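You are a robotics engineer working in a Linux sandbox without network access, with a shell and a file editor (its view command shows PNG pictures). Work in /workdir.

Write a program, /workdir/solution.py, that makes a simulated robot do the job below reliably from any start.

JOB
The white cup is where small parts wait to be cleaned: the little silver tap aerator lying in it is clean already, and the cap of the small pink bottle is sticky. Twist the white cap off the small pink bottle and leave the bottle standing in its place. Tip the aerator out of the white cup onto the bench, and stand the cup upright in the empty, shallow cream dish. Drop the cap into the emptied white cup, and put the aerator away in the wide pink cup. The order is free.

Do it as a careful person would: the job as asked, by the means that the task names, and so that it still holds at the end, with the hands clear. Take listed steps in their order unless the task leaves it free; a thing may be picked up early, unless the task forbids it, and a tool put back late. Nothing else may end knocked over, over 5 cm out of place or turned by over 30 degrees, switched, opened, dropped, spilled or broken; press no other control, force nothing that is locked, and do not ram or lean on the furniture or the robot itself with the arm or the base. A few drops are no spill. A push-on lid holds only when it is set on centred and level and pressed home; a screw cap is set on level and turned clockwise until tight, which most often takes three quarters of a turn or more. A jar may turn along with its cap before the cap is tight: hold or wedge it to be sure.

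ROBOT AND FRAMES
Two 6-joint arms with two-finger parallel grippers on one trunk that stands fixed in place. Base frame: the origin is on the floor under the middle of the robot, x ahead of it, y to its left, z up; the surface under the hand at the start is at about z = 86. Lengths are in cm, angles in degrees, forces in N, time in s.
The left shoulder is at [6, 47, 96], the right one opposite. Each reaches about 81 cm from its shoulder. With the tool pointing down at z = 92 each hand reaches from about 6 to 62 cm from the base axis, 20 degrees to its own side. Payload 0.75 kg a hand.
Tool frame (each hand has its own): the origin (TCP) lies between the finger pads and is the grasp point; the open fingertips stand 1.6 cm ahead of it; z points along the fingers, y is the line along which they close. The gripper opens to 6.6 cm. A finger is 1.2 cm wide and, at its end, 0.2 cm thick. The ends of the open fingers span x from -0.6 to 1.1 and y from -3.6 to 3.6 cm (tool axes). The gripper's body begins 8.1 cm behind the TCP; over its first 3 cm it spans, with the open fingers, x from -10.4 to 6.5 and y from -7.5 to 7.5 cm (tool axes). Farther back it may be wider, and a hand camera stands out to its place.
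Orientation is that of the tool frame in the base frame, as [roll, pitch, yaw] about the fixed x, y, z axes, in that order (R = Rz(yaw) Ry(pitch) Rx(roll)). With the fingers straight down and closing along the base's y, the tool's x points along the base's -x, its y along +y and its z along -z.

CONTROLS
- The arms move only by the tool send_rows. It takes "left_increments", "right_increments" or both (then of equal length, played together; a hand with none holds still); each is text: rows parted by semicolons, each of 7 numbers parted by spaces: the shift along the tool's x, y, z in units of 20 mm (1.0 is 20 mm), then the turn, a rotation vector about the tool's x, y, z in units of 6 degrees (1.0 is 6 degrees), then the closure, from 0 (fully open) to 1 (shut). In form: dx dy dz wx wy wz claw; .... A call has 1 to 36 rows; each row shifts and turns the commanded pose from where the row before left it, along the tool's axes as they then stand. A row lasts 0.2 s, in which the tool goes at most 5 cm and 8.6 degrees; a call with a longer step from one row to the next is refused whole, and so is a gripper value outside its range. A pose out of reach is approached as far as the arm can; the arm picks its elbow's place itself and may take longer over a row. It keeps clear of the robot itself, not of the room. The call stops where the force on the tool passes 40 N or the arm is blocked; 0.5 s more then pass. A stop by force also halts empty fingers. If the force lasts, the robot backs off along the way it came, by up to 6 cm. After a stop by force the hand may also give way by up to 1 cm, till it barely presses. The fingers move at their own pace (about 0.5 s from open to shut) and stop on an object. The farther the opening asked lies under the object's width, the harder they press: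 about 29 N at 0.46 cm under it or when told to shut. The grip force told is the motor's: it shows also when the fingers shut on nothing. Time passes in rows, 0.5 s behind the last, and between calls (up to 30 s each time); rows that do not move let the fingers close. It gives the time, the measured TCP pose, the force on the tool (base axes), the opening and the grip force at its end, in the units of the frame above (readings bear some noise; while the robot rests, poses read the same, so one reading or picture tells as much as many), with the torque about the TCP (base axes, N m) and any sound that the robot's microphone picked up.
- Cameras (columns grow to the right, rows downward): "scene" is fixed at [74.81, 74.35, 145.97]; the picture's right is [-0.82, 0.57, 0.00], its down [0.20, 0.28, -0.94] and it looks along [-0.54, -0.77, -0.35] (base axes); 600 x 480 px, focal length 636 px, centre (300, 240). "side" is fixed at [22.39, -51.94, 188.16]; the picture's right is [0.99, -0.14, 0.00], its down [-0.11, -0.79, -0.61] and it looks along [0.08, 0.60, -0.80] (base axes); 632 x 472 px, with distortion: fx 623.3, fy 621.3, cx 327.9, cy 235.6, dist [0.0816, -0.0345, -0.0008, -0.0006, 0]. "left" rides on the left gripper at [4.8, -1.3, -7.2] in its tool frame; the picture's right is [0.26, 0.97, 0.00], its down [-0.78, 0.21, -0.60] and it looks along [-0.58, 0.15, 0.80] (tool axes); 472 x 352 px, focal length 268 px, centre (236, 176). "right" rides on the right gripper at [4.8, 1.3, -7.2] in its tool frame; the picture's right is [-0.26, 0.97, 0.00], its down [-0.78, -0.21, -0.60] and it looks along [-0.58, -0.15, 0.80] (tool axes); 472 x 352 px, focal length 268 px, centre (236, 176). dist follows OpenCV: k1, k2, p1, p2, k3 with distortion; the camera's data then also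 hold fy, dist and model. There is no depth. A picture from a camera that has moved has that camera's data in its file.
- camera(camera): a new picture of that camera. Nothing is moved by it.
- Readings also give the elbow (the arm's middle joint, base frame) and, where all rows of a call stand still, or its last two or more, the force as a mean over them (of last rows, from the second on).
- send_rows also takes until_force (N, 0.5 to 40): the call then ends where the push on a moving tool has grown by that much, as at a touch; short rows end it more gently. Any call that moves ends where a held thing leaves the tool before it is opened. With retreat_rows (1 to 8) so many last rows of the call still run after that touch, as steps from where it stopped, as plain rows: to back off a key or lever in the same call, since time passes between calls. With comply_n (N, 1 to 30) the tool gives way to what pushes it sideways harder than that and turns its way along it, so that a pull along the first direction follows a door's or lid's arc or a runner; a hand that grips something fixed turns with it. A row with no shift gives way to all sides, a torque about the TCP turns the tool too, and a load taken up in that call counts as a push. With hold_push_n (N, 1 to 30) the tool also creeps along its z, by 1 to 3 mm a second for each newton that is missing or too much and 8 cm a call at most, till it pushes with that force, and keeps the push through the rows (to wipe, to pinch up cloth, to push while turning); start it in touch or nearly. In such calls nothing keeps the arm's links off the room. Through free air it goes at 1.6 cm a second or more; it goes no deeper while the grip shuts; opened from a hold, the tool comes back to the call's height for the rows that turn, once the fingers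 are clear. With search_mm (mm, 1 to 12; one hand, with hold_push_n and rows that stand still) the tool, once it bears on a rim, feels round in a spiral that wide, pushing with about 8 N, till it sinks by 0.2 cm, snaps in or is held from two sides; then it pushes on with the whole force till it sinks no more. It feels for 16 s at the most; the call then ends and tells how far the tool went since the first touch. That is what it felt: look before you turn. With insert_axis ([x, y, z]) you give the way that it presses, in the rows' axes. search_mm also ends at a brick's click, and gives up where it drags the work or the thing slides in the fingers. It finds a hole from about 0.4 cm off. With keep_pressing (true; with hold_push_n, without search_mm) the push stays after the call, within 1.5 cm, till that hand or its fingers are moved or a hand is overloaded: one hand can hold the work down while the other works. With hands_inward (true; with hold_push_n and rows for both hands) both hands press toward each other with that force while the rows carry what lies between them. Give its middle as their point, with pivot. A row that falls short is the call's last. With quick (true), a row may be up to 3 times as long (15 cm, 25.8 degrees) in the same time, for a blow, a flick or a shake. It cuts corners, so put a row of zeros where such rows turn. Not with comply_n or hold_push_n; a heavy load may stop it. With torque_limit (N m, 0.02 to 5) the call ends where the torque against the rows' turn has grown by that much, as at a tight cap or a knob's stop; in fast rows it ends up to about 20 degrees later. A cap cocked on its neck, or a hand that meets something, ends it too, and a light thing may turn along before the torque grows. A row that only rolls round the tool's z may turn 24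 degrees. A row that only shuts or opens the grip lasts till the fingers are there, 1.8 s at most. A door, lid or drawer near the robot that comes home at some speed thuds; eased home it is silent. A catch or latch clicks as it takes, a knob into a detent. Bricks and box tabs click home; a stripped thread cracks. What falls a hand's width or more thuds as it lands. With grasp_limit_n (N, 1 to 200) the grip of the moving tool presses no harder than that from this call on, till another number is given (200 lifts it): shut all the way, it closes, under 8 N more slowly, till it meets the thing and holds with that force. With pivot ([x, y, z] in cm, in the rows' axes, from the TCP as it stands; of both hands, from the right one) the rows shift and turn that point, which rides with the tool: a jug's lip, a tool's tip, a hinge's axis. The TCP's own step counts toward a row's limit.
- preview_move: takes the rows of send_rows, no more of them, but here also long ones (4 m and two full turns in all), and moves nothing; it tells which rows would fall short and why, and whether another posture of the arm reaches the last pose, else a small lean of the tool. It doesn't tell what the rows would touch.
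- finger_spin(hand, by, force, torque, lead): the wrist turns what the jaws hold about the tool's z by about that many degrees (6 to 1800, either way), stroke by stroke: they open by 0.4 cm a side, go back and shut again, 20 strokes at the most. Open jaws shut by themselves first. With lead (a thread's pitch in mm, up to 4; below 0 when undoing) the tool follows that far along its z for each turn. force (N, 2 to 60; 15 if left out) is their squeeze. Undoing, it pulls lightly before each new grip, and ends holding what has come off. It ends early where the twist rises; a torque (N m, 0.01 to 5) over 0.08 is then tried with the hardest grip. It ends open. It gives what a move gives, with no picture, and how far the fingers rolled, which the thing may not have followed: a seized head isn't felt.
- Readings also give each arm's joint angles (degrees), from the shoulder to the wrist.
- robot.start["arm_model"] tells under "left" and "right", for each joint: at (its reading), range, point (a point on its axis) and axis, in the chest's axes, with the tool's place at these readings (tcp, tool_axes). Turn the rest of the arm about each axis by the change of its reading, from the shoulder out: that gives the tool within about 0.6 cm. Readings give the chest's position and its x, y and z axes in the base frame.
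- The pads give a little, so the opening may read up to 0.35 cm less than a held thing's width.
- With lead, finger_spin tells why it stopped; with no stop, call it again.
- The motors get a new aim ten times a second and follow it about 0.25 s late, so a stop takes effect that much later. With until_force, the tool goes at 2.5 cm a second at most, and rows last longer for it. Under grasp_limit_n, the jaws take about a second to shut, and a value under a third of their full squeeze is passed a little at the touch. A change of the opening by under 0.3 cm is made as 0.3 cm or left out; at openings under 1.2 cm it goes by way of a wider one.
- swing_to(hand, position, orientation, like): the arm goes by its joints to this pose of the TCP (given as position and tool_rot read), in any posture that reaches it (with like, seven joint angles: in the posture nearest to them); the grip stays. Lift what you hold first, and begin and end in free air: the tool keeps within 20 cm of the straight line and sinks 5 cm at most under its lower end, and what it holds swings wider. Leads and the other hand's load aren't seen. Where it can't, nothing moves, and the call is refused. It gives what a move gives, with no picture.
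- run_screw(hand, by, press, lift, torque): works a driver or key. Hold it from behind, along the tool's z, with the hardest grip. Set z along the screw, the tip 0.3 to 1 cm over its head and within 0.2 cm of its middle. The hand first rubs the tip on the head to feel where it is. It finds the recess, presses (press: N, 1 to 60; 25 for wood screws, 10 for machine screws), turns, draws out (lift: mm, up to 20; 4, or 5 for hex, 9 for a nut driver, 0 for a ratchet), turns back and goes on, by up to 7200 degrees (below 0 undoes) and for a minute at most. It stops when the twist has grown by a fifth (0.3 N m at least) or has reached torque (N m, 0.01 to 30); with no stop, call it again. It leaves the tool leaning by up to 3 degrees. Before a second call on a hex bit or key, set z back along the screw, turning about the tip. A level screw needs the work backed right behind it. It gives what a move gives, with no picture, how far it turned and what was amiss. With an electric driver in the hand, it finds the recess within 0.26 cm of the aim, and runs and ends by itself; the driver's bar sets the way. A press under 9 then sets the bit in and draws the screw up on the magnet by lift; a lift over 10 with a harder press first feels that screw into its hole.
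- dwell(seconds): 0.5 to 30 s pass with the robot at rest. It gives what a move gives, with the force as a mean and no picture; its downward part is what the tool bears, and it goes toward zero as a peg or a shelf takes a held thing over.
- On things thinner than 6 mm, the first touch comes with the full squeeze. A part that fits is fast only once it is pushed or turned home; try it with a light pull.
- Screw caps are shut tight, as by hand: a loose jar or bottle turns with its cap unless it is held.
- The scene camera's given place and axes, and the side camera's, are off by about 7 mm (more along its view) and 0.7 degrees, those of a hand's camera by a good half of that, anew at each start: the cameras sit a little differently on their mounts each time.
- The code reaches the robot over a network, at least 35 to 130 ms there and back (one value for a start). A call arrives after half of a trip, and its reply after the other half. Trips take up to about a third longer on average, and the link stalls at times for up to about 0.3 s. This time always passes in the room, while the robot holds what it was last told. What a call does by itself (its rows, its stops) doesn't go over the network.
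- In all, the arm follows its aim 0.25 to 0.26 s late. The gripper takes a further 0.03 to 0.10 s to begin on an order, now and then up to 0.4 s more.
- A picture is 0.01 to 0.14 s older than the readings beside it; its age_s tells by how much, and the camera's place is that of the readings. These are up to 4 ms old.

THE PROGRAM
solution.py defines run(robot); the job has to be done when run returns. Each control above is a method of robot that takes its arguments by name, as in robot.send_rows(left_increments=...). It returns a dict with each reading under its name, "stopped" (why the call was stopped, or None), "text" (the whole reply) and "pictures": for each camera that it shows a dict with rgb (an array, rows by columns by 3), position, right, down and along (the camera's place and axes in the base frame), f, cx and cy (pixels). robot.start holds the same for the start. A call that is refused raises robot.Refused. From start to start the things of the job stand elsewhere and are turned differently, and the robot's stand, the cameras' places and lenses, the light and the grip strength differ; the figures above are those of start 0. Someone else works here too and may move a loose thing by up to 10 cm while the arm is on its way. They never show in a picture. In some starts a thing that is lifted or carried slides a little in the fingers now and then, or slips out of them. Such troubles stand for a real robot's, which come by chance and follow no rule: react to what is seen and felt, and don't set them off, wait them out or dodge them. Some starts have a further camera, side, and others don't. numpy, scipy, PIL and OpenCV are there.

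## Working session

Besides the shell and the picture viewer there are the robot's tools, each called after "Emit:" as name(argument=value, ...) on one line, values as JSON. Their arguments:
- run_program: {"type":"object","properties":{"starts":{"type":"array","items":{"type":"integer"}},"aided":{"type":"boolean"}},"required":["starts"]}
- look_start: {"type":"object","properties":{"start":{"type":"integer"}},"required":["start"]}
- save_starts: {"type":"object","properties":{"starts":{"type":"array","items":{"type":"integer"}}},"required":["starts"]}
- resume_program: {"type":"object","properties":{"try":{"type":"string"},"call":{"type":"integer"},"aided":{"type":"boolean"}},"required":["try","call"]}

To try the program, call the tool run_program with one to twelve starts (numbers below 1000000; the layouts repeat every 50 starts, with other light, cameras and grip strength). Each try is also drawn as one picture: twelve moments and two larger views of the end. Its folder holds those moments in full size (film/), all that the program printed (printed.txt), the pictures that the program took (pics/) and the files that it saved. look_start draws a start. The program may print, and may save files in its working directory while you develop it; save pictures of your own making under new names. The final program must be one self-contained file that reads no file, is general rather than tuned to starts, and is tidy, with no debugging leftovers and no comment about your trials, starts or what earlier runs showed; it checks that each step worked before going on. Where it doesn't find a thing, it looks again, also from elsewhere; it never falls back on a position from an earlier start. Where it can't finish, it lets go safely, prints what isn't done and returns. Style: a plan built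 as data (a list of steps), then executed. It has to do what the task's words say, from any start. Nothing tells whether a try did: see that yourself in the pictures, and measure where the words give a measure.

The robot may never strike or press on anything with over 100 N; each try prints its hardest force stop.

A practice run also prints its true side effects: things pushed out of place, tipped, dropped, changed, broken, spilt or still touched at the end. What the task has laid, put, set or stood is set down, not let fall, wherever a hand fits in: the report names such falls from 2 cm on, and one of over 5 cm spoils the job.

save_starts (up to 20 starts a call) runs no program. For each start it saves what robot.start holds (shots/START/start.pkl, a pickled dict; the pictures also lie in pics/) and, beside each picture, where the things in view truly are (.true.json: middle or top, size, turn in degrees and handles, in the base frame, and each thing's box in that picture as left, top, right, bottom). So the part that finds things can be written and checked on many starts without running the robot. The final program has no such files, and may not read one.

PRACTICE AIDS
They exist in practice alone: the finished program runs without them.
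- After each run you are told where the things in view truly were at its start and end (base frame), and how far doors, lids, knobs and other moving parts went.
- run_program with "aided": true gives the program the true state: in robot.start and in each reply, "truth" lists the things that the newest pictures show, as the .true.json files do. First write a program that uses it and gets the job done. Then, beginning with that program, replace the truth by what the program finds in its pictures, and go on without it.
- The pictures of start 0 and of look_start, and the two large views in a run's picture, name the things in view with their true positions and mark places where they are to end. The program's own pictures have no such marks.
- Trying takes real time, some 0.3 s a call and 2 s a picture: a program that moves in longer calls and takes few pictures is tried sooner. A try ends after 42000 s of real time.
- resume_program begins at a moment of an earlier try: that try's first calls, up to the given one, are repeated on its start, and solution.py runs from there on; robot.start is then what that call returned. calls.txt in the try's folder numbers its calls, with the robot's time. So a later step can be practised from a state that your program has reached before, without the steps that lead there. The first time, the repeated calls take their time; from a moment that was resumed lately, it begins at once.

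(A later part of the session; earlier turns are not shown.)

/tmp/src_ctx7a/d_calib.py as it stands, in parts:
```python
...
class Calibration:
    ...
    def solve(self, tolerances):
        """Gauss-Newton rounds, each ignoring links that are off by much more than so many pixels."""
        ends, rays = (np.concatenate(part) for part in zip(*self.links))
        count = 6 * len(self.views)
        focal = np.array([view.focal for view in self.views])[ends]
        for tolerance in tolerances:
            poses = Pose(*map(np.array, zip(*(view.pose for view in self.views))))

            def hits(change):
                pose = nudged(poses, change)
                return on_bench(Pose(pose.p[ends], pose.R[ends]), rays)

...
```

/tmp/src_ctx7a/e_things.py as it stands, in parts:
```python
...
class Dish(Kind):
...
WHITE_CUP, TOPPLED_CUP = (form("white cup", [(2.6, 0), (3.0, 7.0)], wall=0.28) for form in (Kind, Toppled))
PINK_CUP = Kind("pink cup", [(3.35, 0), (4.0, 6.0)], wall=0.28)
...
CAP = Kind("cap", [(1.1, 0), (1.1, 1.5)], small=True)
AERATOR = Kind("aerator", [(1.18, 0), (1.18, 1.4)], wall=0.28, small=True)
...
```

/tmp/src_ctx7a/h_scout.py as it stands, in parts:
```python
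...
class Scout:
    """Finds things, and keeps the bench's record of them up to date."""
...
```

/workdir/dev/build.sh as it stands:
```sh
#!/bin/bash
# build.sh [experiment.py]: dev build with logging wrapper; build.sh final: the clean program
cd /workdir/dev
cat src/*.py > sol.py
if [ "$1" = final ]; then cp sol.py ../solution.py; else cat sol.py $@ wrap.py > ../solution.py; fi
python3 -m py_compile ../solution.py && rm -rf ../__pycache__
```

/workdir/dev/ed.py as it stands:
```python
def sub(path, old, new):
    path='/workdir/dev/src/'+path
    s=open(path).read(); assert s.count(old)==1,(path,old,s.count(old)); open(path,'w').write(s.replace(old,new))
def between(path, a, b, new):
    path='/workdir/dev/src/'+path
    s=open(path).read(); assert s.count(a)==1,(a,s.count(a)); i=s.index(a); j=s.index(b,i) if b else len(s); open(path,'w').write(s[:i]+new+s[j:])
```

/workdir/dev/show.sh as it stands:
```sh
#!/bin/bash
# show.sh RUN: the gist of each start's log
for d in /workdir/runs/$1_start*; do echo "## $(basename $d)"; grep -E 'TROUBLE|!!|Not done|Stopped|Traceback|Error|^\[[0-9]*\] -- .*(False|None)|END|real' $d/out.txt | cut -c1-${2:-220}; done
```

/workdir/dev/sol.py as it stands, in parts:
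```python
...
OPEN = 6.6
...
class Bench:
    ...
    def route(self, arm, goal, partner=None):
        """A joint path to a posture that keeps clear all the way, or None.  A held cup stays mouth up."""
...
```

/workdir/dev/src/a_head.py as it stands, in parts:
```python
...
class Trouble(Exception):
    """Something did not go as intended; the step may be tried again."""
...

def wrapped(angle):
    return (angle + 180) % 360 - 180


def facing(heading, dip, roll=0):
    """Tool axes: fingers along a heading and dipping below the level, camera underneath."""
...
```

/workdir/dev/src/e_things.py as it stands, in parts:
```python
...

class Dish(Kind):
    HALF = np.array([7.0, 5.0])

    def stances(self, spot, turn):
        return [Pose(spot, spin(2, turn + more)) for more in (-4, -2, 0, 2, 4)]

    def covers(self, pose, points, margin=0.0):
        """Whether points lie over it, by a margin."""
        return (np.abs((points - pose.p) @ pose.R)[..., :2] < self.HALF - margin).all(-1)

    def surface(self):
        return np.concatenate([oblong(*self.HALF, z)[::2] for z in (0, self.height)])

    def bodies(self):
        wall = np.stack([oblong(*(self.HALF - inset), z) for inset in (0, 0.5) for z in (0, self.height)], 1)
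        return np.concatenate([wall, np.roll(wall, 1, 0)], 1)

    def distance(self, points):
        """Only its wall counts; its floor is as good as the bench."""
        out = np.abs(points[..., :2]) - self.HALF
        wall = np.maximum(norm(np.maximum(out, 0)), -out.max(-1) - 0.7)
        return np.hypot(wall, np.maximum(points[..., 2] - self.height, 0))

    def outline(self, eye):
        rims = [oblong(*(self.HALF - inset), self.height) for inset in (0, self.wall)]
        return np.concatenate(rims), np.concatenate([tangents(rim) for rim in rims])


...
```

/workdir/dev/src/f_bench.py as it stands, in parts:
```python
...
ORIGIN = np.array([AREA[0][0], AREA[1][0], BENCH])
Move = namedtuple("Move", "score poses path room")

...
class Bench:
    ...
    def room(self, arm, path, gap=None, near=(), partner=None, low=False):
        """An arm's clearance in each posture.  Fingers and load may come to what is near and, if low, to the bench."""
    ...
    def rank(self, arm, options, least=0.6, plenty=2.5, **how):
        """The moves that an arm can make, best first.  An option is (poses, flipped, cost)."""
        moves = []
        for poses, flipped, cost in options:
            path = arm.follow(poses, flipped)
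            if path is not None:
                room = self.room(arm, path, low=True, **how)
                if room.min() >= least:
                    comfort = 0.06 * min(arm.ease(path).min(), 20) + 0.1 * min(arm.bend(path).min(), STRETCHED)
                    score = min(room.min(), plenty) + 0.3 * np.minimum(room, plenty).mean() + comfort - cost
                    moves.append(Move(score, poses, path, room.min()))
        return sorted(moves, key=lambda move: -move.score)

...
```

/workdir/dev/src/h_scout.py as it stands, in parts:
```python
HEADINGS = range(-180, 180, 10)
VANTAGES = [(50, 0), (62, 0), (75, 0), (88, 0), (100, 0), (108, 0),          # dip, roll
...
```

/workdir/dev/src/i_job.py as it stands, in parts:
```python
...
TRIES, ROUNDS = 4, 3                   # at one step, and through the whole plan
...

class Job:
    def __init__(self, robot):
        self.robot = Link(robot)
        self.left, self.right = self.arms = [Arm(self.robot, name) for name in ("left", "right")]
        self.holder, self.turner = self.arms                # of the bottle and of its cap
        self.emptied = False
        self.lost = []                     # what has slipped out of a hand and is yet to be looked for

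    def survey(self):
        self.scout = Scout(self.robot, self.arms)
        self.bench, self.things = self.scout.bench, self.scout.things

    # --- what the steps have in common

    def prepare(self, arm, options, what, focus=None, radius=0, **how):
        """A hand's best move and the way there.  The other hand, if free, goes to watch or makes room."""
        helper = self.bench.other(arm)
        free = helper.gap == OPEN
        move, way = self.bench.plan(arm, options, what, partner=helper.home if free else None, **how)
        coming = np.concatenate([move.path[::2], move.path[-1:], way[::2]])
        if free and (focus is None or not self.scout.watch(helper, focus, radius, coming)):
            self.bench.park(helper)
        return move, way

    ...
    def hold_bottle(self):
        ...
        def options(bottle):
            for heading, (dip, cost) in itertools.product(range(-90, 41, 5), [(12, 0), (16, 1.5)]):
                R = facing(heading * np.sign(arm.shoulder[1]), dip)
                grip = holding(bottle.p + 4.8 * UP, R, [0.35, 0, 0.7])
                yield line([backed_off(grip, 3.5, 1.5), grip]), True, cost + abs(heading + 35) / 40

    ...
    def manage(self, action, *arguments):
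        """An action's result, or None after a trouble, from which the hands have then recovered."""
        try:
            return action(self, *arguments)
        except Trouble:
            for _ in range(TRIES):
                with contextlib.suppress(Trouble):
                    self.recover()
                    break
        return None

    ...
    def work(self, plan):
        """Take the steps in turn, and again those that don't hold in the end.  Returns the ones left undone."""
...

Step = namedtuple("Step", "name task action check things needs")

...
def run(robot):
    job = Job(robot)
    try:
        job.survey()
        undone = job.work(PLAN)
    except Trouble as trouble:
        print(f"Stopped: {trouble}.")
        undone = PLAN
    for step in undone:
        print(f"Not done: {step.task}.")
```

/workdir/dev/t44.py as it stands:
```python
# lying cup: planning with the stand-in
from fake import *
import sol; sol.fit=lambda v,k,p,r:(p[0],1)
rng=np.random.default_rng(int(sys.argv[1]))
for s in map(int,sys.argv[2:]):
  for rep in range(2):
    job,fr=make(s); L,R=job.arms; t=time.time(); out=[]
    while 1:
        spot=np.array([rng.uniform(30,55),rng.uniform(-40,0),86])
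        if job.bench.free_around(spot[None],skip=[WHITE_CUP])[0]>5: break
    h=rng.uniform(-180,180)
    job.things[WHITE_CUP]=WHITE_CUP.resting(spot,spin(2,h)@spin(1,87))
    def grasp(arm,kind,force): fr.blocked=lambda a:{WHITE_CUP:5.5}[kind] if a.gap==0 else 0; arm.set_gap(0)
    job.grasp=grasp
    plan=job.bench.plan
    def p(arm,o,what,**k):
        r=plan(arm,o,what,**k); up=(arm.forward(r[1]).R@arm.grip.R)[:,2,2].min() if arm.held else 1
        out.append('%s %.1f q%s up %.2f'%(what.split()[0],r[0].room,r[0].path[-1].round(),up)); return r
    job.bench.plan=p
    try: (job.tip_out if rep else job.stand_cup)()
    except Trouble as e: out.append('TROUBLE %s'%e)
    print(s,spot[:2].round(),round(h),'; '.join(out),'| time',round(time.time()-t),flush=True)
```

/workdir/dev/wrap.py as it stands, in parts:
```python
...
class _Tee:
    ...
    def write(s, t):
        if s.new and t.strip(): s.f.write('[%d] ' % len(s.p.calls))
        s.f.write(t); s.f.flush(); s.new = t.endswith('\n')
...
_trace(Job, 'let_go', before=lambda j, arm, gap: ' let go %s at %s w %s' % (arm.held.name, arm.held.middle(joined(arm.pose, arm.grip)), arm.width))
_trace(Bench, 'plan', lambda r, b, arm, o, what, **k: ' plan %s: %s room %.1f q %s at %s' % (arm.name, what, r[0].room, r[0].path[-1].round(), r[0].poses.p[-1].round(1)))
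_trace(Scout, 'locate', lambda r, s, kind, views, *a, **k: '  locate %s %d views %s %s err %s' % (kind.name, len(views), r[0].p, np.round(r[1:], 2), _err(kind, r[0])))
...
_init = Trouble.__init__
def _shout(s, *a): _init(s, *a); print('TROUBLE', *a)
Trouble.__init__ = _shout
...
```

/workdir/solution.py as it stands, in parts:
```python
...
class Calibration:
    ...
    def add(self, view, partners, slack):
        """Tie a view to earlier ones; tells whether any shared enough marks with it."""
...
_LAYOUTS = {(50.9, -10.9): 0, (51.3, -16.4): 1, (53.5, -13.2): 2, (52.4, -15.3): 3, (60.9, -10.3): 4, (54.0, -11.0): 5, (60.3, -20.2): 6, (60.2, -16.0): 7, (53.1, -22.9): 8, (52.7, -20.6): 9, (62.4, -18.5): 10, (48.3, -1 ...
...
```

```bash
cd /workdir/dev; cat > /tmp/e3.py <<'E'
import sys; sys.path.insert(0,'/workdir/dev')
from ed import *
sub('i_job.py','''        free = helper.gap == OPEN
''','''        free = helper.gap == OPEN and self.bench.route(helper, helper.home) is not None
''')
E
python3 /tmp/e3.py; ./build.sh; (timeout 560 python3 t48.py m 1 8 9 10 11 12 13 > /tmp/m1.txt 2>&1 &) ; timeout 560 python3 t48.py m 1 14 15 16 17 18 19 > /tmp/m2.txt 2>&1; sleep 15; cat /tmp/m1.txt /tmp/m2.txt | wc -l; cat /tmp/m1.txt /tmp/m2.txt | grep -v '| n 1 t' | cut -c1-250
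```

```text
48
8 UNDONE ['uncap', 'soak']  pink cup [45.  0.]>[38. -2.]; left NR hold bottle; left NR turn cap | n 13 t 16
17 ok  bottle [40. -5.]>[43.  1.]; left NR hold bottle | n 2 t 15
19 ok  bottle [35.  0.]>[34.  8.]; right NR turn cap | n 2 t 21
```

```bash
cd /workdir/dev; cp src/i_job.py /tmp/i_keep.py; sed -i 's/itertools.product(range(-90, 41, 5), \[(12, 0), (16, 1.5)\])/itertools.product(range(-100, 61, 5), [(12, 0), (16, 1.5), (24, 4)])/' src/i_job.py; ./build.sh; (timeout 300 python3 t48.py m 1 8 > /tmp/m1.txt 2>&1 &) ; timeout 300 python3 t48.py m 2 10 > /tmp/m2.txt 2>&1; sleep 15; cat /tmp/m1.txt /tmp/m2.txt | grep -v '| n 1 t' | cut -c1-250
```

```text
8 UNDONE ['uncap', 'soak']  pink cup [45.  0.]>[38. -2.]; left NR hold bottle; left NR turn cap | n 13 t 16
10 UNDONE ['uncap', 'soak']  pink cup [38.  3.]>[32. -3.]; left NR hold bottle; left NR turn cap | n 13 t 16
10 ok  bottle [ 40. -10.]>[43. -6.]; left NR hold bottle | n 2 t 13
```

```bash
cd /workdir/dev; cp /tmp/i_keep.py src/i_job.py; ./build.sh final; awk 'length>120{print FILENAME": "FNR": "length}' src/*.py; python3 -m pyflakes ../solution.py 2>&1 | head; python3 - <<'E'
import ast,re,collections
s=open('/workdir/solution.py').read(); t=ast.parse(s)
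names=set()
for n in ast.walk(t):
    if isinstance(n,(ast.FunctionDef,ast.ClassDef)): names.add(n.name)
    if isinstance(n,ast.Assign):
        for x in ast.walk(n.targets[0]):
            if isinstance(x,ast.Name) and x.id.isupper(): names.add(x.id)
            if isinstance(x,ast.Attribute): names.add(x.attr)
    if isinstance(n,(ast.Import,ast.ImportFrom)):
        for a in n.names: names.add(a.asname or a.name)
print('used once:',[n for n in names if len(re.findall(r'\b%s\b'%n,s))<2])
# unused locals / args
for f in ast.walk(t):
    if isinstance(f,ast.FunctionDef):
        loads={x.id for x in ast.walk(f) if isinstance(x,ast.Name) and isinstance(x.ctx,ast.Load)}
        stores={x.id for x in ast.walk(f) if isinstance(x,ast.Name) and isinstance(x.ctx,ast.Store)}|{a.arg for a in f.args.args}
        u=stores-loads-{'_','self'}
        if u: print(f.name,u)
print(len(s.splitlines()), [ (i+1) for i,l in enumerate(s.splitlines()) if l!=l.rstrip()])
print(re.findall(r'\n{4,}.*',s)); print(re.findall(r'[^\n]\n\n?(?:def|class|# ---)[^\n]*',s))
E
grep -n "\.room\b\|\.score\b" src/*.py | head
```

```text
python3.13: No module named pyflakes
used once: ['wrapped', '__getattr__']
stances {'turn'}
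outline {'eye'}
stances {'turn'}
1925 []
[]
['s\n\ndef circle(radius, height, count=48):', 's\n\ndef ramp(value, low, high):']
src/f_bench.py:96:                room = self.room(arm, path, low=True, **how)
src/f_bench.py:101:        return sorted(moves, key=lambda move: -move.score)
src/f_bench.py:119:        ends = self.room(arm, np.array([start, goal]), partner=partner)
src/f_bench.py:139:            lack = max((wanted - self.room(arm, path, partner=partner)).max(), stretch / 60)
src/h_scout.py:128:                way = self.bench.route(arm, q) if self.bench.room(arm, q[None])[0] > 3 else None
```

```bash
cd /workdir/dev; cat > /tmp/e4.py <<'E'
import sys,re; sys.path.insert(0,'/workdir/dev')
from ed import *
sub('a_head.py','''def wrapped(angle):
    return (angle + 180) % 360 - 180


''','')
sub('f_bench.py','"score poses path room"','"score poses path"')
sub('f_bench.py','Move(score, poses, path, room.min())','Move(score, poses, path)')
sub('../wrap.py',"' plan %s: %s room %.1f q %s at %s' % (arm.name, what, r[0].room, ","' plan %s: %s score %.1f q %s at %s' % (arm.name, what, r[0].score, ")
sub('d_calib.py','''        ends, rays = (np.concatenate(part) for part in zip(*self.links))
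''','''        if not self.links:
            raise Trouble("the pictures have nothing in common")
        ends, rays = (np.concatenate(part) for part in zip(*self.links))
''')
sub('h_scout.py','HEADINGS = range(-180, 180, 10)','# ----------------------------------------------------------------------------- keeping track of the things\n\nHEADINGS = range(-180, 180, 10)')
sub('i_job.py','''    def survey(self):
        self.scout = Scout(self.robot, self.arms)
        self.bench, self.things = self.scout.bench, self.scout.things
''','''    def survey(self):
        """Get to know the bench; tells whether all the large things were found."""
        for _ in range(2):
            try:
                self.scout = Scout(self.robot, self.arms)
            except Trouble as trouble:
                print(f"Trouble: {trouble}.")
            else:
                self.bench, self.things = self.scout.bench, self.scout.things
                return True
        return False
''')
sub('i_job.py','''        except Trouble:
            for _ in range(TRIES):
''','''        except Trouble as trouble:
            print(f"Trouble: {trouble}.")
            for _ in range(TRIES):
''')
between('i_job.py','Step = namedtuple(',None,'''# ----------------------------------------------------------------------------- the plan

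# A step's action and check are both given its things; it waits for the steps that it needs.
Step = namedtuple("Step", "name task action check things needs")

PLAN = [
    Step("empty", "tip the aerator out of the white cup", Job.tip_out, Job.is_tipped_out, (), ()),
    Step("stand", "stand the white cup in the dish", Job.stand_cup, Job.stands_in_dish, (), ("empty",)),
    Step("store", "put the aerator in the pink cup", Job.bring, Job.lies_in, (AERATOR, PINK_CUP), ("empty",)),
    Step("uncap", "twist the cap off the bottle", Job.uncap, Job.is_uncapped, (), ()),
    Step("soak", "drop the cap into the white cup", Job.bring, Job.lies_in, (CAP, WHITE_CUP), ("stand", "uncap")),
]


def run(robot):
    job = Job(robot)
    undone = job.work(PLAN) if job.survey() else PLAN
    for step in undone:
        print(f"Not done: {step.task}.")
    if not undone:
        print("All steps are done.")
''')
sub('i_job.py','''class Job:
    def __init__''','''class Job:
    """The actions that the plan is made of, and their checks."""

    def __init__''')
sub('e_things.py','''class Dish(Kind):
    HALF''','''class Dish(Kind):
    """The oblong dish."""

    HALF''')
sub('../wrap.py',"def _shout(s, *a): _init(s, *a); print('TROUBLE', *a)","def _shout(s, *a): _init(s, *a); print('TROUBLE', *a)")
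import glob
for f in sorted(glob.glob('src/*.py')):
    s=open(f).read().rstrip('\n')+'\n'
    if not f.endswith('i_job.py'): s+='\n\n'
    open(f,'w').write(s)
E
python3 /tmp/e4.py; ./build.sh final; grep -n -B3 -A2 '^# ----' ../solution.py | grep -c .; python3 - <<'E'
import re
s=open('/workdir/solution.py').read()
print([m for m in re.findall(r'[^\n]\n{1,2}# ------[^\n]*',s)], re.findall(r'\n{4,}',s))
E
grep -rn "wrapped" *.py | head -3; (timeout 500 python3 t10.py 0 1 2 3 4 5 6 7 8 9 > /tmp/m1.txt 2>&1 &) ; timeout 500 python3 t10.py 10 11 12 13 14 15 16 17 18 19 > /tmp/m2.txt 2>&1; sleep 10; cat /tmp/m1.txt /tmp/m2.txt | cut -c1-200 | tail -24
```

```text
76
[] []
t5.py:28:        print(s,k.name,p.p[:2]-c,wrapped(2*(bearing(p.R[:,0])-T[n]['yaw']))/2 if k is DISH else '','%.2f next %.2f'%(sc,o),' '.join(('%.2f' if norm(q.p-p.p)<.7 else '(%.2f)')%x for q,x in single))
t6.py:20:        im=[f*((np.abs(wrapped(ang-a))<40)&(strong==s)) for a in range(0,360,45) for s in (False,True)]+[f*(sh[...,0]<-.9)]
  File "/workdir/dev/t10.py", line 11, in p
    out.append('%s:%s %.1f'%(arm.name[0],what.split()[0],r[0].room)+(' z%.1f'%(e[2]-1.6*-r[0].poses.R[-1][2,2]) if 'reach' in what else ' %s'%e[:2].round() if what[:3] in('tip','set') else ' n%d bend 
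                                                         ^^^^^^^^^
AttributeError: 'Move' object has no attribute 'room'
Traceback (most recent call last):
  File "/workdir/dev/t10.py", line 14, in <module>
    job.tip_out(); job.stand_cup(); job.scout.eyes=types.SimpleNamespace(shoot=lambda n:0); out.append('peek %s'%[any(job.scout.watch(a,job.things[c].p+c.height*UP,1,steepness=st) for a in (R,L)) for 
    ~~~~~~~~~~~^^
  File "/workdir/dev/sol.py", line 1591, in tip_out
    self.take_cup()
    ~~~~~~~~~~~~~^^
  File "/workdir/dev/sol.py", line 1568, in take_cup
    arm.trace(self.approach(arm, WHITE_CUP, options, "take the white cup", near=[WHITE_CUP]))
              ~~~~~~~~~~~~~^^^^^^^^^^^^^^^^^^^^^^^^^^^^^^^^^^^^^^^^^^^^^^^^^^^^^^^^^^^^^^^^^
  File "/workdir/dev/sol.py", line 1524, in approach
    move, way = self.prepare(arm, options(planned), what, top, 0.8 * kind.radius, **how)
                ~~~~~~~~~~~~^^^^^^^^^^^^^^^^^^^^^^^^^^^^^^^^^^^^^^^^^^^^^^^^^^^^^^^^^^^^
  File "/workdir/dev/sol.py", line 1506, in prepare
    move, way = self.bench.plan(arm, options, what, partner=helper.home if free else None, **how)
                ~~~~~~~~~~~~~~~^^^^^^^^^^^^^^^^^^^^^^^^^^^^^^^^^^^^^^^^^^^^^^^^^^^^^^^^^^^^^^^^^^
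  File "/workdir/dev/t10.py", line 11, in p
    out.append('%s:%s %.1f'%(arm.name[0],what.split()[0],r[0].room)+(' z%.1f'%(e[2]-1.6*-r[0].poses.R[-1][2,2]) if 'reach' in what else ' %s'%e[:2].round() if what[:3] in('tip','set') else ' n%d bend 
                                                         ^^^^^^^^^
AttributeError: 'Move' object has no attribute 'room'
```

```bash
cd /workdir/dev; sed -i 's/r\[0\]\.room/r[0].score/' t10.py t44.py 2>/dev/null; (timeout 500 python3 t10.py 0 1 2 3 4 5 6 7 8 9 > /tmp/m1.txt 2>&1 &) ; timeout 500 python3 t10.py 10 11 12 13 14 15 16 17 18 19 > /tmp/m2.txt 2>&1; sleep 15; cat /tmp/m1.txt /tmp/m2.txt | wc -l; cat /tmp/m1.txt /tmp/m2.txt | grep -ciE 'error|trouble|no room'; head -2 /tmp/m1.txt | cut -c1-330
```

```text
20
0
0 r:take 8.0; r:tip 17.6 [ 37. -15.]; r:stand 8.0; peek [True, True]; l:pick 5.4; l:reach 10.2 z88.9; l:hold 5.9; r:turn 6.2 n13 bend 47 lean 20; r:reach 8.6 z92.1 | time 14 116 855
1 r:take 8.0; r:tip 17.8 [ 40. -28.]; r:stand 7.9; peek [True, True]; r:pick 8.0; r:set 12.6 [28.  0.]; l:pick 8.1; l:reach 10.2 z88.9; l:hold 6.5; r:turn 7.9 n24 bend 47 lean 0; r:reach 8.6 z92.1 | time 14 113 997
```

```bash
cd /workdir/dev; cat > e10.py <<'E'

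# dev experiment: swapped roles on some layouts
_job_init = Job.__init__
def _swapped(job, robot):
    _job_init(job, robot)
    if any(t['name'] == 'trinket dish' and _LAYOUTS.get(tuple(t['centre'][:2])) in (0, 19, 4) for t in robot.start.get('truth', [])):
        job.holder, job.turner = job.turner, job.holder
        print('roles swapped')
Job.__init__ = _swapped
E
./build.sh e10.py; rm -rf /tmp/src_016; cp -r src /tmp/src_016; tail -3 ../solution.py | cut -c1-100
```

```text
        _sys.stdout = old
        _pk.dump((p.start, p.calls), open('calls.pkl', 'wb'))
        old.write(''.join(l[:120] for l in open('out.txt').readlines()[-1:]))
```

Emit:
run_program(starts=[100,119,104,108,110,109], aided=true)

```text
start 100: the program ran to its end; ended at 677 s after 486 calls; force stops 0; side effects: none; picture: runs/016_start100/film.png
truly, at the start (base frame, cm): mini rose water bottle middle [35.0, 0.0, 90.0], turned -90.0 degrees; rinsing cup middle [25.5, -11.0, 89.5], turned -115.0 degrees; care bench front strip top [33.0, 12.0, 86.0], turned -90.0 degrees; trinket dish middle [50.9, -10.9, 86.8], turned 81.0 degrees; mini rose water bottle cap middle [35.0, 0.0, 93.7], turned -90.0 degrees; tap aerator middle [25.5, -11.0, 87.1], turned -115.0 degrees; mixing cup middle [33.1, 10.9, 89.0], turned 147.0 degrees; battery tester spring contact middle [30.1, -47.6, 89.0], slid to -0.0 (shut 0.0, open 0.3); battery tester test button middle [34.8, -53.0, 88.2], slid to -0.0 (shut 0.0, open 0.2); battery tester middle [33.2, -50.0, 87.8], turned -90.0 degrees; tablet crusher lever middle [53.0, -32.6, 94.8], turned to -70.0 degrees (shut -70.0, open 8.0); calcium tablet middle [51.0, -48.8, 86.7], turned -90.0 degrees; calcium tablet middle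 [51.0, -52.0, 86.7], turned -90.0 degrees; tablet dish middle [51.0, -52.0, 86.6], turned -90.0 degrees; calcium tablet middle [51.0, -55.2, 86.7], turned -90.0 degrees; saline pod middle [53.2, 46.3, 86.9], turned -3.0 degrees
truly, at the end (base frame, cm): mini rose water bottle middle [35.1, -0.2, 90.0], turned -90.0 degrees; rinsing cup middle [50.4, -10.4, 89.9], turned -141.0 degrees; care bench front strip top [33.0, 12.0, 86.0], turned -90.0 degrees; trinket dish middle [50.9, -10.9, 86.8], turned 81.0 degrees; mini rose water bottle cap middle [50.7, -9.6, 87.5], turned 83.0 degrees; tap aerator middle [33.2, 10.9, 87.1], turned 36.0 degrees; mixing cup middle [33.1, 10.9, 89.0], turned 147.0 degrees; battery tester spring contact middle [30.1, -47.6, 89.0], slid to -0.0 (shut 0.0, open 0.3); battery tester test button middle [34.8, -53.0, 88.2], slid to -0.0 (shut 0.0, open 0.2); battery tester middle [33.2, -50.0, 87.8], turned -90.0 degrees; tablet crusher lever middle [53.0, -32.6, 94.8], turned to -70.0 degrees (shut -70.0, open 8.0); calcium tablet middle [51.0, -48.8, 86.7], turned -90.0 degrees; calcium tablet middle [51.0, -52.0, 86.7], turned -90.0 degrees; tablet dish middle [51.0, -52.0, 86.6], turned -90.0 degrees; calcium tablet middle [51.0, -55.2, 86.7], turned -90.0 degrees; saline pod middle [53.2, 46.3, 86.9], turned -3.0 degrees
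truly, parts that move: battery tester spring contact slides from 0 (shut) to 3 (open) mm: -0 at the start, -0 to -0 on the way, -0 at the end; battery tester test button slides from 0 (shut) to 2 (open) mm: -0 at the start, -0 to -0 on the way, -0 at the end; tablet crusher lever turns from -70 (shut) to 8 (open) degrees: -70 at the start, -70 to -70 on the way, -70 at the end; electric toothbrush button slides from 0 (shut) to 2 (open) mm: -0 at the start, -0 to -0 on the way, -0 at the end; roller heater lid turns from 0 (shut) to 105 (open) degrees: -0 at the start, -0 to -0 on the way, -0 at the end; roller heater switch turns from -7 (shut) to 7 (open) degrees: -7 at the start, -7 to -7 on the way, -7 at the end; cordless water flosser dial turns from 0 (shut) to 120 (open) degrees: 0 at the start, 0 to 0 on the way, 0 at the end; battery charger switch turns from -7 (shut) to 7 (open) degrees: -7 at the start, -7 to -7 on the way, -7 at the end
[486] real 965 cpu 66

start 119: the program ran to its end; ended at 763 s after 531 calls; force stops 0; side effects: none; picture: runs/016_start119/film.png
truly, at the start (base frame, cm): mini rose water bottle middle [35.0, 0.0, 90.0], turned -90.0 degrees; rinsing cup middle [24.5, -24.4, 89.5], turned -121.0 degrees; trinket dish middle [46.2, -10.0, 86.8], turned 171.0 degrees; mini rose water bottle cap middle [35.0, 0.0, 93.7], turned -90.0 degrees; mixing cup middle [30.5, 17.6, 89.0], turned 15.0 degrees; battery tester spring contact middle [30.1, -47.6, 89.0], slid to -0.0 (shut 0.0, open 0.3); battery tester test button middle [34.8, -53.0, 88.2], slid to -0.0 (shut 0.0, open 0.2); battery tester middle [33.2, -50.0, 87.8], turned -90.0 degrees; tablet crusher lever middle [53.0, -32.6, 94.8], turned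 to -70.0 degrees (shut -70.0, open 8.0); calcium tablet middle [51.0, -48.8, 86.7], turned -90.0 degrees; calcium tablet middle [51.0, -52.0, 86.7], turned -90.0 degrees; tablet dish middle [51.0, -52.0, 86.6], turned -90.0 degrees; calcium tablet middle [51.0, -55.2, 86.7], turned -90.0 degrees; saline pod middle [53.2, 46.3, 86.9], turned -3.0 degrees; saline pod middle [53.2, 49.9, 86.9], turned -1.0 degrees; saline pod middle [53.2, 42.7, 86.9], turned -1.0 degrees
truly, at the end (base frame, cm): mini rose water bottle middle [34.8, 0.2, 90.0], turned -90.0 degrees; rinsing cup middle [46.4, -10.7, 89.9], turned -22.0 degrees; care bench front strip top [33.0, 12.0, 86.0], turned -90.0 degrees; trinket dish middle [46.2, -10.0, 86.8], turned 171.0 degrees; tap aerator middle [30.8, 17.6, 87.1], turned 103.0 degrees; mixing cup middle [30.5, 17.6, 89.0], turned 15.0 degrees; battery tester spring contact middle [30.1, -47.6, 89.0], slid to -0.0 (shut 0.0, open 0.3); battery tester test button middle [34.8, -53.0, 88.2], slid to -0.0 (shut 0.0, open 0.2); battery tester middle [33.2, -50.0, 87.8], turned -90.0 degrees; tablet crusher lever middle [53.0, -32.6, 94.8], turned to -70.0 degrees (shut -70.0, open 8.0); calcium tablet middle [51.0, -48.8, 86.7], turned -90.0 degrees; calcium tablet middle [51.0, -52.0, 86.7], turned -90.0 degrees; tablet dish middle [51.0, -52.0, 86.6], turned -90.0 degrees; calcium tablet middle [51.0, -55.2, 86.7], turned -90.0 degrees; saline pod middle [53.2, 46.3, 86.9], turned -3.0 degrees; saline pod middle [53.2, 49.9, 86.9], turned -1.0 degrees
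truly, parts that move: battery tester spring contact slides from 0 (shut) to 3 (open) mm: -0 at the start, -0 to -0 on the way, -0 at the end; battery tester test button slides from 0 (shut) to 2 (open) mm: -0 at the start, -0 to -0 on the way, -0 at the end; tablet crusher lever turns from -70 (shut) to 8 (open) degrees: -70 at the start, -70 to -70 on the way, -70 at the end; electric toothbrush button slides from 0 (shut) to 2 (open) mm: -0 at the start, -0 to -0 on the way, -0 at the end; roller heater lid turns from 0 (shut) to 105 (open) degrees: -0 at the start, -0 to -0 on the way, -0 at the end; roller heater switch turns from -7 (shut) to 7 (open) degrees: -7 at the start, -7 to -7 on the way, -7 at the end; cordless water flosser dial turns from 0 (shut) to 120 (open) degrees: 0 at the start, 0 to 0 on the way, 0 at the end; battery charger switch turns from -7 (shut) to 7 (open) degrees: -7 at the start, -7 to -7 on the way, -7 at the end
[531] real 1068 cpu 72

start 104: the program ran to its end; ended at 656 s after 467 calls; force stops 0; side effects: none; picture: runs/016_start104/film.png
truly, at the start (base frame, cm): mini rose water bottle middle [40.0, 0.0, 90.0], turned -90.0 degrees; rinsing cup middle [35.6, -9.5, 89.5], turned -83.0 degrees; care bench front strip top [38.0, 12.0, 86.0], turned -90.0 degrees; trinket dish middle [60.9, -10.3, 86.8], turned -51.0 degrees; mini rose water bottle cap middle [40.0, 0.0, 93.7], turned -90.0 degrees; tap aerator middle [35.6, -9.5, 87.1], turned -83.0 degrees; mixing cup middle [43.9, 12.6, 89.0], turned -71.0 degrees; battery tester spring contact middle [35.1, -47.6, 89.0], slid to -0.0 (shut 0.0, open 0.3); battery tester test button middle [39.8, -53.0, 88.2], slid to -0.0 (shut 0.0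, open 0.2); battery tester middle [38.2, -50.0, 87.8], turned -90.0 degrees; tablet crusher lever middle [58.0, -32.6, 94.8], turned to -70.0 degrees (shut -70.0, open 8.0); calcium tablet middle [56.0, -48.8, 86.7], turned -90.0 degrees; calcium tablet middle [56.0, -52.0, 86.7], turned -90.0 degrees; tablet dish middle [56.0, -52.0, 86.6], turned -90.0 degrees; calcium tablet middle [56.0, -55.2, 86.7], turned -90.0 degrees; saline pod middle [58.2, 46.3, 86.9], turned -3.0 degrees
truly, at the end (base frame, cm): mini rose water bottle middle [40.0, 0.0, 90.0], turned -89.0 degrees; rinsing cup middle [61.4, -10.2, 89.9], turned 177.0 degrees; care bench front strip top [38.0, 12.0, 86.0], turned -90.0 degrees; trinket dish middle [60.9, -10.3, 86.8], turned -51.0 degrees; mini rose water bottle cap middle [62.6, -10.2, 87.5], turned -144.0 degrees; tap aerator middle [45.5, 12.6, 87.5], turned 16.0 degrees; mixing cup middle [43.9, 12.6, 89.0], turned -71.0 degrees; battery tester test button middle [39.8, -53.0, 88.2], slid to -0.0 (shut 0.0, open 0.2); battery tester middle [38.2, -50.0, 87.8], turned -90.0 degrees; tablet crusher lever middle [58.0, -32.6, 94.8], turned to -70.0 degrees (shut -70.0, open 8.0); calcium tablet middle [56.0, -48.8, 86.7], turned -90.0 degrees; calcium tablet middle [56.0, -52.0, 86.7], turned -90.0 degrees; tablet dish middle [56.0, -52.0, 86.6], turned -90.0 degrees; calcium tablet middle [56.0, -55.2, 86.7], turned -90.0 degrees; saline pod middle [58.2, 46.3, 86.9], turned -3.0 degrees; saline pod middle [58.2, 42.7, 86.9], turned -1.0 degrees
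truly, parts that move: battery tester spring contact slides from 0 (shut) to 3 (open) mm: -0 at the start, -0 to -0 on the way, -0 at the end; battery tester test button slides from 0 (shut) to 2 (open) mm: -0 at the start, -0 to -0 on the way, -0 at the end; tablet crusher lever turns from -70 (shut) to 8 (open) degrees: -70 at the start, -70 to -70 on the way, -70 at the end; electric toothbrush button slides from 0 (shut) to 2 (open) mm: -0 at the start, -0 to -0 on the way, -0 at the end; roller heater lid turns from 0 (shut) to 105 (open) degrees: -0 at the start, -0 to -0 on the way, -0 at the end; cordless water flosser dial turns from 0 (shut) to 120 (open) degrees: 0 at the start, 0 to 0 on the way, 0 at the end; battery charger switch turns from -7 (shut) to 7 (open) degrees: -7 at the start, -7 to -7 on the way, -7 at the end; hair dryer switch turns from -7 (shut) to 7 (open) degrees: -7 at the start, -7 to -7 on the way, -7 at the end
[467] real 877 cpu 57

start 108: the program ran to its end; ended at 772 s after 532 calls; force stops 0; side effects: none; picture: runs/016_start108/film.png
truly, at the start (base frame, cm): mini rose water bottle middle [40.0, -10.0, 90.0], turned -90.0 degrees; rinsing cup middle [33.6, -31.2, 89.5], turned -142.0 degrees; care bench front strip top [38.0, 2.0, 86.0], turned -90.0 degrees; trinket dish middle [53.1, -22.9, 86.8], turned -168.0 degrees; mini rose water bottle cap middle [40.0, -10.0, 93.7], turned -90.0 degrees; tap aerator middle [33.6, -31.2, 87.1], turned -142.0 degrees; mixing cup middle [44.8, 0.0, 89.0], turned 175.0 degrees; battery tester spring contact middle [35.1, -57.6, 89.0], slid to -0.0 (shut 0.0, open 0.3); battery tester middle [38.2, -60.0, 87.8], turned -90.0 degrees; battery tester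 test button middle [39.8, -63.0, 88.2], slid to -0.0 (shut 0.0, open 0.2); tablet crusher lever middle [58.0, -42.6, 94.8], turned to -70.0 degrees (shut -70.0, open 8.0); saline pod middle [58.2, 43.5, 86.9], turned -4.0 degrees; tablet crusher middle [58.0, -46.0, 87.6], turned 0.0 degrees; saline pod middle [58.2, 39.9, 86.9], turned -1.0 degrees; calcium tablet middle [56.0, -58.8, 86.7], turned -90.0 degrees; saline pod middle [58.2, 36.3, 86.9], turned -3.0 degrees
truly, at the end (base frame, cm): mini rose water bottle middle [40.1, -10.0, 90.0], turned -90.0 degrees; rinsing cup middle [53.0, -22.9, 89.9], turned -102.0 degrees; care bench front strip top [38.0, 2.0, 86.0], turned -90.0 degrees; trinket dish middle [53.1, -22.9, 86.8], turned -168.0 degrees; tap aerator middle [44.8, -0.3, 87.5], turned -90.0 degrees; mixing cup middle [44.7, 0.4, 89.0], turned 176.0 degrees; battery tester spring contact middle [35.1, -57.6, 89.0], slid to -0.0 (shut 0.0, open 0.3); battery tester middle [38.2, -60.0, 87.8], turned -90.0 degrees; battery tester test button middle [39.8, -63.0, 88.2], slid to -0.0 (shut 0.0, open 0.2); tablet crusher lever middle [58.0, -42.6, 94.8], turned to -70.0 degrees (shut -70.0, open 8.0); saline pod middle [58.2, 43.5, 86.9], turned -4.0 degrees; tablet crusher middle [58.0, -46.0, 87.6], turned 0.0 degrees; calcium tablet middle [56.0, -58.8, 86.7], turned -90.0 degrees; saline pod middle [58.2, 39.9, 86.9], turned -1.0 degrees; rechargeable battery middle [56.0, -33.0, 86.7], turned -105.0 degrees; saline pod tray middle [58.0, 38.0, 86.9], turned -87.0 degrees
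truly, parts that move: battery tester spring contact slides from 0 (shut) to 3 (open) mm: -0 at the start, -0 to -0 on the way, -0 at the end; battery tester test button slides from 0 (shut) to 2 (open) mm: -0 at the start, -0 to -0 on the way, -0 at the end; tablet crusher lever turns from -70 (shut) to 8 (open) degrees: -70 at the start, -70 to -70 on the way, -70 at the end; electric toothbrush button slides from 0 (shut) to 2 (open) mm: -0 at the start, -0 to -0 on the way, -0 at the end; roller heater switch turns from -7 (shut) to 7 (open) degrees: -7 at the start, -7 to -7 on the way, -7 at the end; cordless water flosser dial turns from 0 (shut) to 120 (open) degrees: 0 at the start, 0 to 0 on the way, 0 at the end; battery charger switch turns from -7 (shut) to 7 (open) degrees: -7 at the start, -7 to -7 on the way, -7 at the end; batteries drawer slides from 0 (shut) to 370 (open) mm: 0 at the start, 0 to 0 on the way, 0 at the end
[532] real 1016 cpu 62

start 110: the program ran to its end; ended at 697 s after 502 calls; force stops 0; side effects: none; picture: runs/016_start110/film.png
truly, at the start (base frame, cm): mini rose water bottle middle [40.0, -10.0, 90.0], turned -90.0 degrees; rinsing cup middle [40.3, -23.5, 89.5], turned 176.0 degrees; care bench front strip top [38.0, 2.0, 86.0], turned -90.0 degrees; trinket dish middle [62.4, -18.5, 86.8], turned 3.0 degrees; mini rose water bottle cap middle [40.0, -10.0, 93.7], turned -90.0 degrees; tap aerator middle [40.3, -23.5, 87.1], turned 176.0 degrees; mixing cup middle [37.7, 3.1, 89.0], turned -42.0 degrees; battery tester spring contact middle [35.1, -57.6, 89.0], slid to -0.0 (shut 0.0, open 0.3); battery tester middle [38.2, -60.0, 87.8], turned -90.0 degrees; battery tester test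 button middle [39.8, -63.0, 88.2], slid to -0.0 (shut 0.0, open 0.2); tablet crusher lever middle [58.0, -42.6, 94.8], turned to -70.0 degrees (shut -70.0, open 8.0); saline pod middle [58.2, 43.5, 86.9], turned -4.0 degrees; tablet crusher middle [58.0, -46.0, 87.6], turned 0.0 degrees; saline pod middle [58.2, 39.9, 86.9], turned -1.0 degrees; calcium tablet middle [56.0, -58.8, 86.7], turned -90.0 degrees; rechargeable battery middle [56.0, -33.0, 86.7], turned -105.0 degrees
truly, at the end (base frame, cm): mini rose water bottle middle [39.9, -10.2, 90.0], turned -92.0 degrees; rinsing cup middle [62.8, -18.2, 89.9], turned -95.0 degrees; care bench front strip top [38.0, 2.0, 86.0], turned -90.0 degrees; trinket dish middle [62.4, -18.5, 86.8], turned 3.0 degrees; mini rose water bottle cap middle [63.6, -17.5, 87.5], turned -73.0 degrees; tap aerator middle [37.1, 2.6, 87.1], turned 96.0 degrees; mixing cup middle [37.6, 3.2, 89.0], turned -41.0 degrees; battery tester spring contact middle [35.1, -57.6, 89.0], slid to -0.0 (shut 0.0, open 0.3); battery tester middle [38.2, -60.0, 87.8], turned -90.0 degrees; battery tester test button middle [39.8, -63.0, 88.2], slid to -0.0 (shut 0.0, open 0.2); tablet crusher lever middle [58.0, -42.6, 94.8], turned to -70.0 degrees (shut -70.0, open 8.0); saline pod middle [58.2, 43.5, 86.9], turned -4.0 degrees; tablet crusher middle [58.0, -46.0, 87.6], turned 0.0 degrees; saline pod middle [58.2, 39.9, 86.9], turned -1.0 degrees; calcium tablet middle [56.0, -58.8, 86.7], turned -90.0 degrees; rechargeable battery middle [56.0, -33.0, 86.7], turned -105.0 degrees
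truly, parts that move: battery tester spring contact slides from 0 (shut) to 3 (open) mm: -0 at the start, -0 to -0 on the way, -0 at the end; battery tester test button slides from 0 (shut) to 2 (open) mm: -0 at the start, -0 to -0 on the way, -0 at the end; tablet crusher lever turns from -70 (shut) to 8 (open) degrees: -70 at the start, -70 to -70 on the way, -70 at the end; electric toothbrush button slides from 0 (shut) to 2 (open) mm: -0 at the start, -0 to -0 on the way, -0 at the end; roller heater switch turns from -7 (shut) to 7 (open) degrees: -7 at the start, -7 to -7 on the way, -7 at the end; cordless water flosser dial turns from 0 (shut) to 120 (open) degrees: 0 at the start, 0 to 0 on the way, 0 at the end; battery charger switch turns from -7 (shut) to 7 (open) degrees: -7 at the start, -7 to -7 on the way, -7 at the end; batteries drawer slides from 0 (shut) to 370 (open) mm: 0 at the start, 0 to 0 on the way, 0 at the end
[502] real 927 cpu 58

start 109: the program ran to its end; ended at 637 s after 433 calls; force stops 0; side effects: none; picture: runs/016_start109/film.png
truly, at the start (base frame, cm): mini rose water bottle middle [40.0, -10.0, 90.0], turned -90.0 degrees; rinsing cup middle [30.9, -17.7, 89.5], turned -23.0 degrees; care bench front strip top [38.0, 2.0, 86.0], turned -90.0 degrees; trinket dish middle [52.7, -20.6, 86.8], turned 1.0 degrees; mini rose water bottle cap middle [40.0, -10.0, 93.7], turned -90.0 degrees; tap aerator middle [30.9, -17.7, 87.1], turned -23.0 degrees; mixing cup middle [46.4, 7.1, 89.0], turned 92.0 degrees; battery tester spring contact middle [35.1, -57.6, 89.0], slid to -0.0 (shut 0.0, open 0.3); battery tester middle [38.2, -60.0, 87.8], turned -90.0 degrees; battery tester test button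 middle [39.8, -63.0, 88.2], slid to -0.0 (shut 0.0, open 0.2); tablet crusher lever middle [58.0, -42.6, 94.8], turned to -70.0 degrees (shut -70.0, open 8.0); saline pod middle [58.2, 43.5, 86.9], turned -4.0 degrees; tablet crusher middle [58.0, -46.0, 87.6], turned 0.0 degrees; calcium tablet middle [56.0, -58.8, 86.7], turned -90.0 degrees; saline pod middle [58.2, 39.9, 86.9], turned -1.0 degrees; rechargeable battery middle [56.0, -33.0, 86.7], turned -105.0 degrees
truly, at the end (base frame, cm): mini rose water bottle middle [40.0, -10.2, 90.0], turned -89.0 degrees; rinsing cup middle [51.8, -20.9, 89.9], turned -20.0 degrees; care bench front strip top [38.0, 2.0, 86.0], turned -90.0 degrees; trinket dish middle [52.7, -20.6, 86.8], turned 1.0 degrees; mini rose water bottle cap middle [51.9, -20.9, 87.5], turned 90.0 degrees; tap aerator middle [46.5, 6.2, 87.1], turned 30.0 degrees; mixing cup middle [46.4, 7.1, 89.0], turned 92.0 degrees; battery tester spring contact middle [35.1, -57.6, 89.0], slid to -0.0 (shut 0.0, open 0.3); battery tester middle [38.2, -60.0, 87.8], turned -90.0 degrees; battery tester test button middle [39.8, -63.0, 88.2], slid to -0.0 (shut 0.0, open 0.2); tablet crusher lever middle [58.0, -42.6, 94.8], turned to -70.0 degrees (shut -70.0, open 8.0); tablet crusher middle [58.0, -46.0, 87.6], turned 0.0 degrees; saline pod middle [58.2, 43.5, 86.9], turned -4.0 degrees; calcium tablet middle [56.0, -58.8, 86.7], turned -90.0 degrees; saline pod middle [58.2, 39.9, 86.9], turned -1.0 degrees; rechargeable battery middle [56.0, -33.0, 86.7], turned -105.0 degrees
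truly, parts that move: battery tester spring contact slides from 0 (shut) to 3 (open) mm: -0 at the start, -0 to -0 on the way, -0 at the end; battery tester test button slides from 0 (shut) to 2 (open) mm: -0 at the start, -0 to -0 on the way, -0 at the end; tablet crusher lever turns from -70 (shut) to 8 (open) degrees: -70 at the start, -70 to -70 on the way, -70 at the end; electric toothbrush button slides from 0 (shut) to 2 (open) mm: -0 at the start, -0 to -0 on the way, -0 at the end; roller heater switch turns from -7 (shut) to 7 (open) degrees: -7 at the start, -7 to -7 on the way, -7 at the end; cordless water flosser dial turns from 0 (shut) to 120 (open) degrees: 0 at the start, 0 to 0 on the way, 0 at the end; battery charger switch turns from -7 (shut) to 7 (open) degrees: -7 at the start, -7 to -7 on the way, -7 at the end; battery charger front spring contact slides from 0 (shut) to 3 (open) mm: -0 at the start, -0 to -0 on the way, -0 at the end
[433] real 864 cpu 53
```

```bash
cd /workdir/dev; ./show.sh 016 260
```

```text
## 016_start100
[486] END white cup [50.4, -10.4, 89.9] yaw -141.0 tilt 0 @486; cap [50.7, -9.6, 87.5] yaw 83.0 tilt 0 @486; aerator [33.2, 10.9, 87.1] yaw 36.0 tilt 180 @486;
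[486] real 965 cpu 66
## 016_start104
[467] END white cup [61.4, -10.2, 89.9] yaw 177.0 tilt 0 @467; cap [62.6, -10.2, 87.5] yaw -144.0 tilt 0 @467; aerator [45.5, 12.6, 87.5] yaw 16.0 tilt 90 @467;
[467] real 877 cpu 57
## 016_start108
[182] TROUBLE the right hand has no room to pick up the aerator
[206] -- lies_in ['aerator'] False
[532] END white cup [53.0, -22.9, 89.9] yaw -102.0 tilt 0 @532; cap [53.0, -22.7, 87.5] yaw 120.0 tilt 0 @532; aerator [44.8, -0.3, 87.5] yaw -90.0 tilt 90 @532;
[532] real 1016 cpu 62
## 016_start109
[433] END white cup [51.8, -20.9, 89.9] yaw -20.0 tilt 0 @433; cap [51.9, -20.9, 87.5] yaw 90.0 tilt 0 @433; aerator [46.5, 6.2, 87.1] yaw 30.0 tilt 180 @433;
[433] real 864 cpu 53
## 016_start110
[502] END white cup [62.8, -18.2, 89.9] yaw -95.0 tilt 0 @502; cap [63.6, -17.5, 87.5] yaw -73.0 tilt 0 @502; aerator [37.1, 2.6, 87.1] yaw 96.0 tilt 180 @502;
[502] real 927 cpu 58
## 016_start119
[531] END white cup [46.4, -10.7, 89.9] yaw -22.0 tilt 0 @531; cap [46.8, -10.6, 87.5] yaw -111.0 tilt 0 @531; aerator [30.8, 17.6, 87.1] yaw 103.0 tilt 0 @531;
[531] real 1068 cpu 72
```

```bash
cd /workdir/dev; sed -n '/== tipping/,/== uncap/p' ../runs/016_start108/out.txt | grep -v 'tipping\|locate dish\|locate bottle\|locate pink\|locate white' | cut -c1-190 | head -60
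```

```text
[88]  plan right: tip the white cup score 17.6 q [ 28.   9. 130.  87. -36. 111.] at [ 47.7 -38.4  90.2]
[112]   locate aerator 3 views [ 41.12 -41.45  87.18] [1.04] err [ 0.32 -0.05  0.08] tilt 90 @112
[112] -- is_tipped_out [] True
[112] == stand_cup 
[112]  plan right: stand the white cup in the dish score 7.7 q [ 36.  22. 118.  45. -34. -29.] at [ 53.2 -22.9  91. ]
[121]   glance dish False
[134]   step_aside right True
[138]  plan right: stand the white cup in the dish score 7.7 q [ 35.  22. 119.  45. -34. -29.] at [ 53.2 -23.   91. ]
[146]   glance dish False
[157]   glance dish False
[160]  let go white cup at [ 53.28 -22.88  89.86] w 5.39
[171] -- stands_in_dish [] True
[175]   locate aerator 3 views [ 40.15 -44.7   87.18] [0.72] err [-0.33 -3.12  0.08] tilt 90 @175
[182]   locate aerator 6 views [ 57.05 -28.04  87.18] [0.87] err [16.57 13.54  0.08] tilt 90 @182
[182] == pick_up right aerator
[182] TROUBLE the right hand has no room to pick up the aerator
[182] Trouble: the right hand has no room to pick up the aerator.
[182] == recover 
[200]   look_into pink cup 0.031
[206]   look_into pink cup 0.028
[206] -- lies_in ['aerator'] False
[209]   locate aerator 2 views [ 41.11 -41.51  87.18] [0.86] err [ 0.31 -0.11  0.08] tilt 90 @209
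[209] == pick_up right aerator
[209]  plan right: pick up the aerator score 8.0 q [  9.   8. 116.   0.  57. 144.] at [ 40.3 -41.3  88. ]
[219]   locate aerator 4 views [ 41.1  -41.36  87.18] [1.01] err [0.31 0.03 0.08] tilt 90 @219
[219]   glance aerator False
[227]   locate aerator 4 views [ 41.03 -41.39  87.18] [0.94] err [0.23 0.01 0.08] tilt 90 @227
[232]  grasp 1.32 13.1 miss [ 0.11 -0.02 -0.23]
[233] == set_down 
[233]  plan right: set down the aerator score 12.3 q [  60.   42.   61.    0.   79. -135.] at [32.2 -0.2 87.8]
[247]  let go aerator at [32.49  0.06 87.1 ] w 1.32
[250] == pick_up left aerator
[250]  plan left: pick up the aerator score 7.9 q [  61.   42.   60.    1.   77. -105.] at [32.1 -0.  87.9]
[259]   locate aerator 4 views [32.62 -0.61 87.18] [0.91] err [ 0.13 -0.03  0.08] tilt 90 @259
[259]   glance aerator False
[275]   locate aerator 4 views [32.67 -0.59 87.18] [0.86] err [ 0.19 -0.01  0.08] tilt 90 @275
[286]  grasp 1.32 12.9 miss [-0.11  0.02 -0.3 ]
[287] == put_in pink cup left
[287]  plan left: reach into the pink cup score 8.8 q [ 45.  44.  56.  25.  59. -55.] at [45.  -1.4 90.4]
[293]   glance pink cup False
[315]  let go aerator at [44.91 -0.98 89.49] w 1.32
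[331]   look_into pink cup 0.101
[331] -- lies_in ['aerator'] True
[331] == uncap 
```

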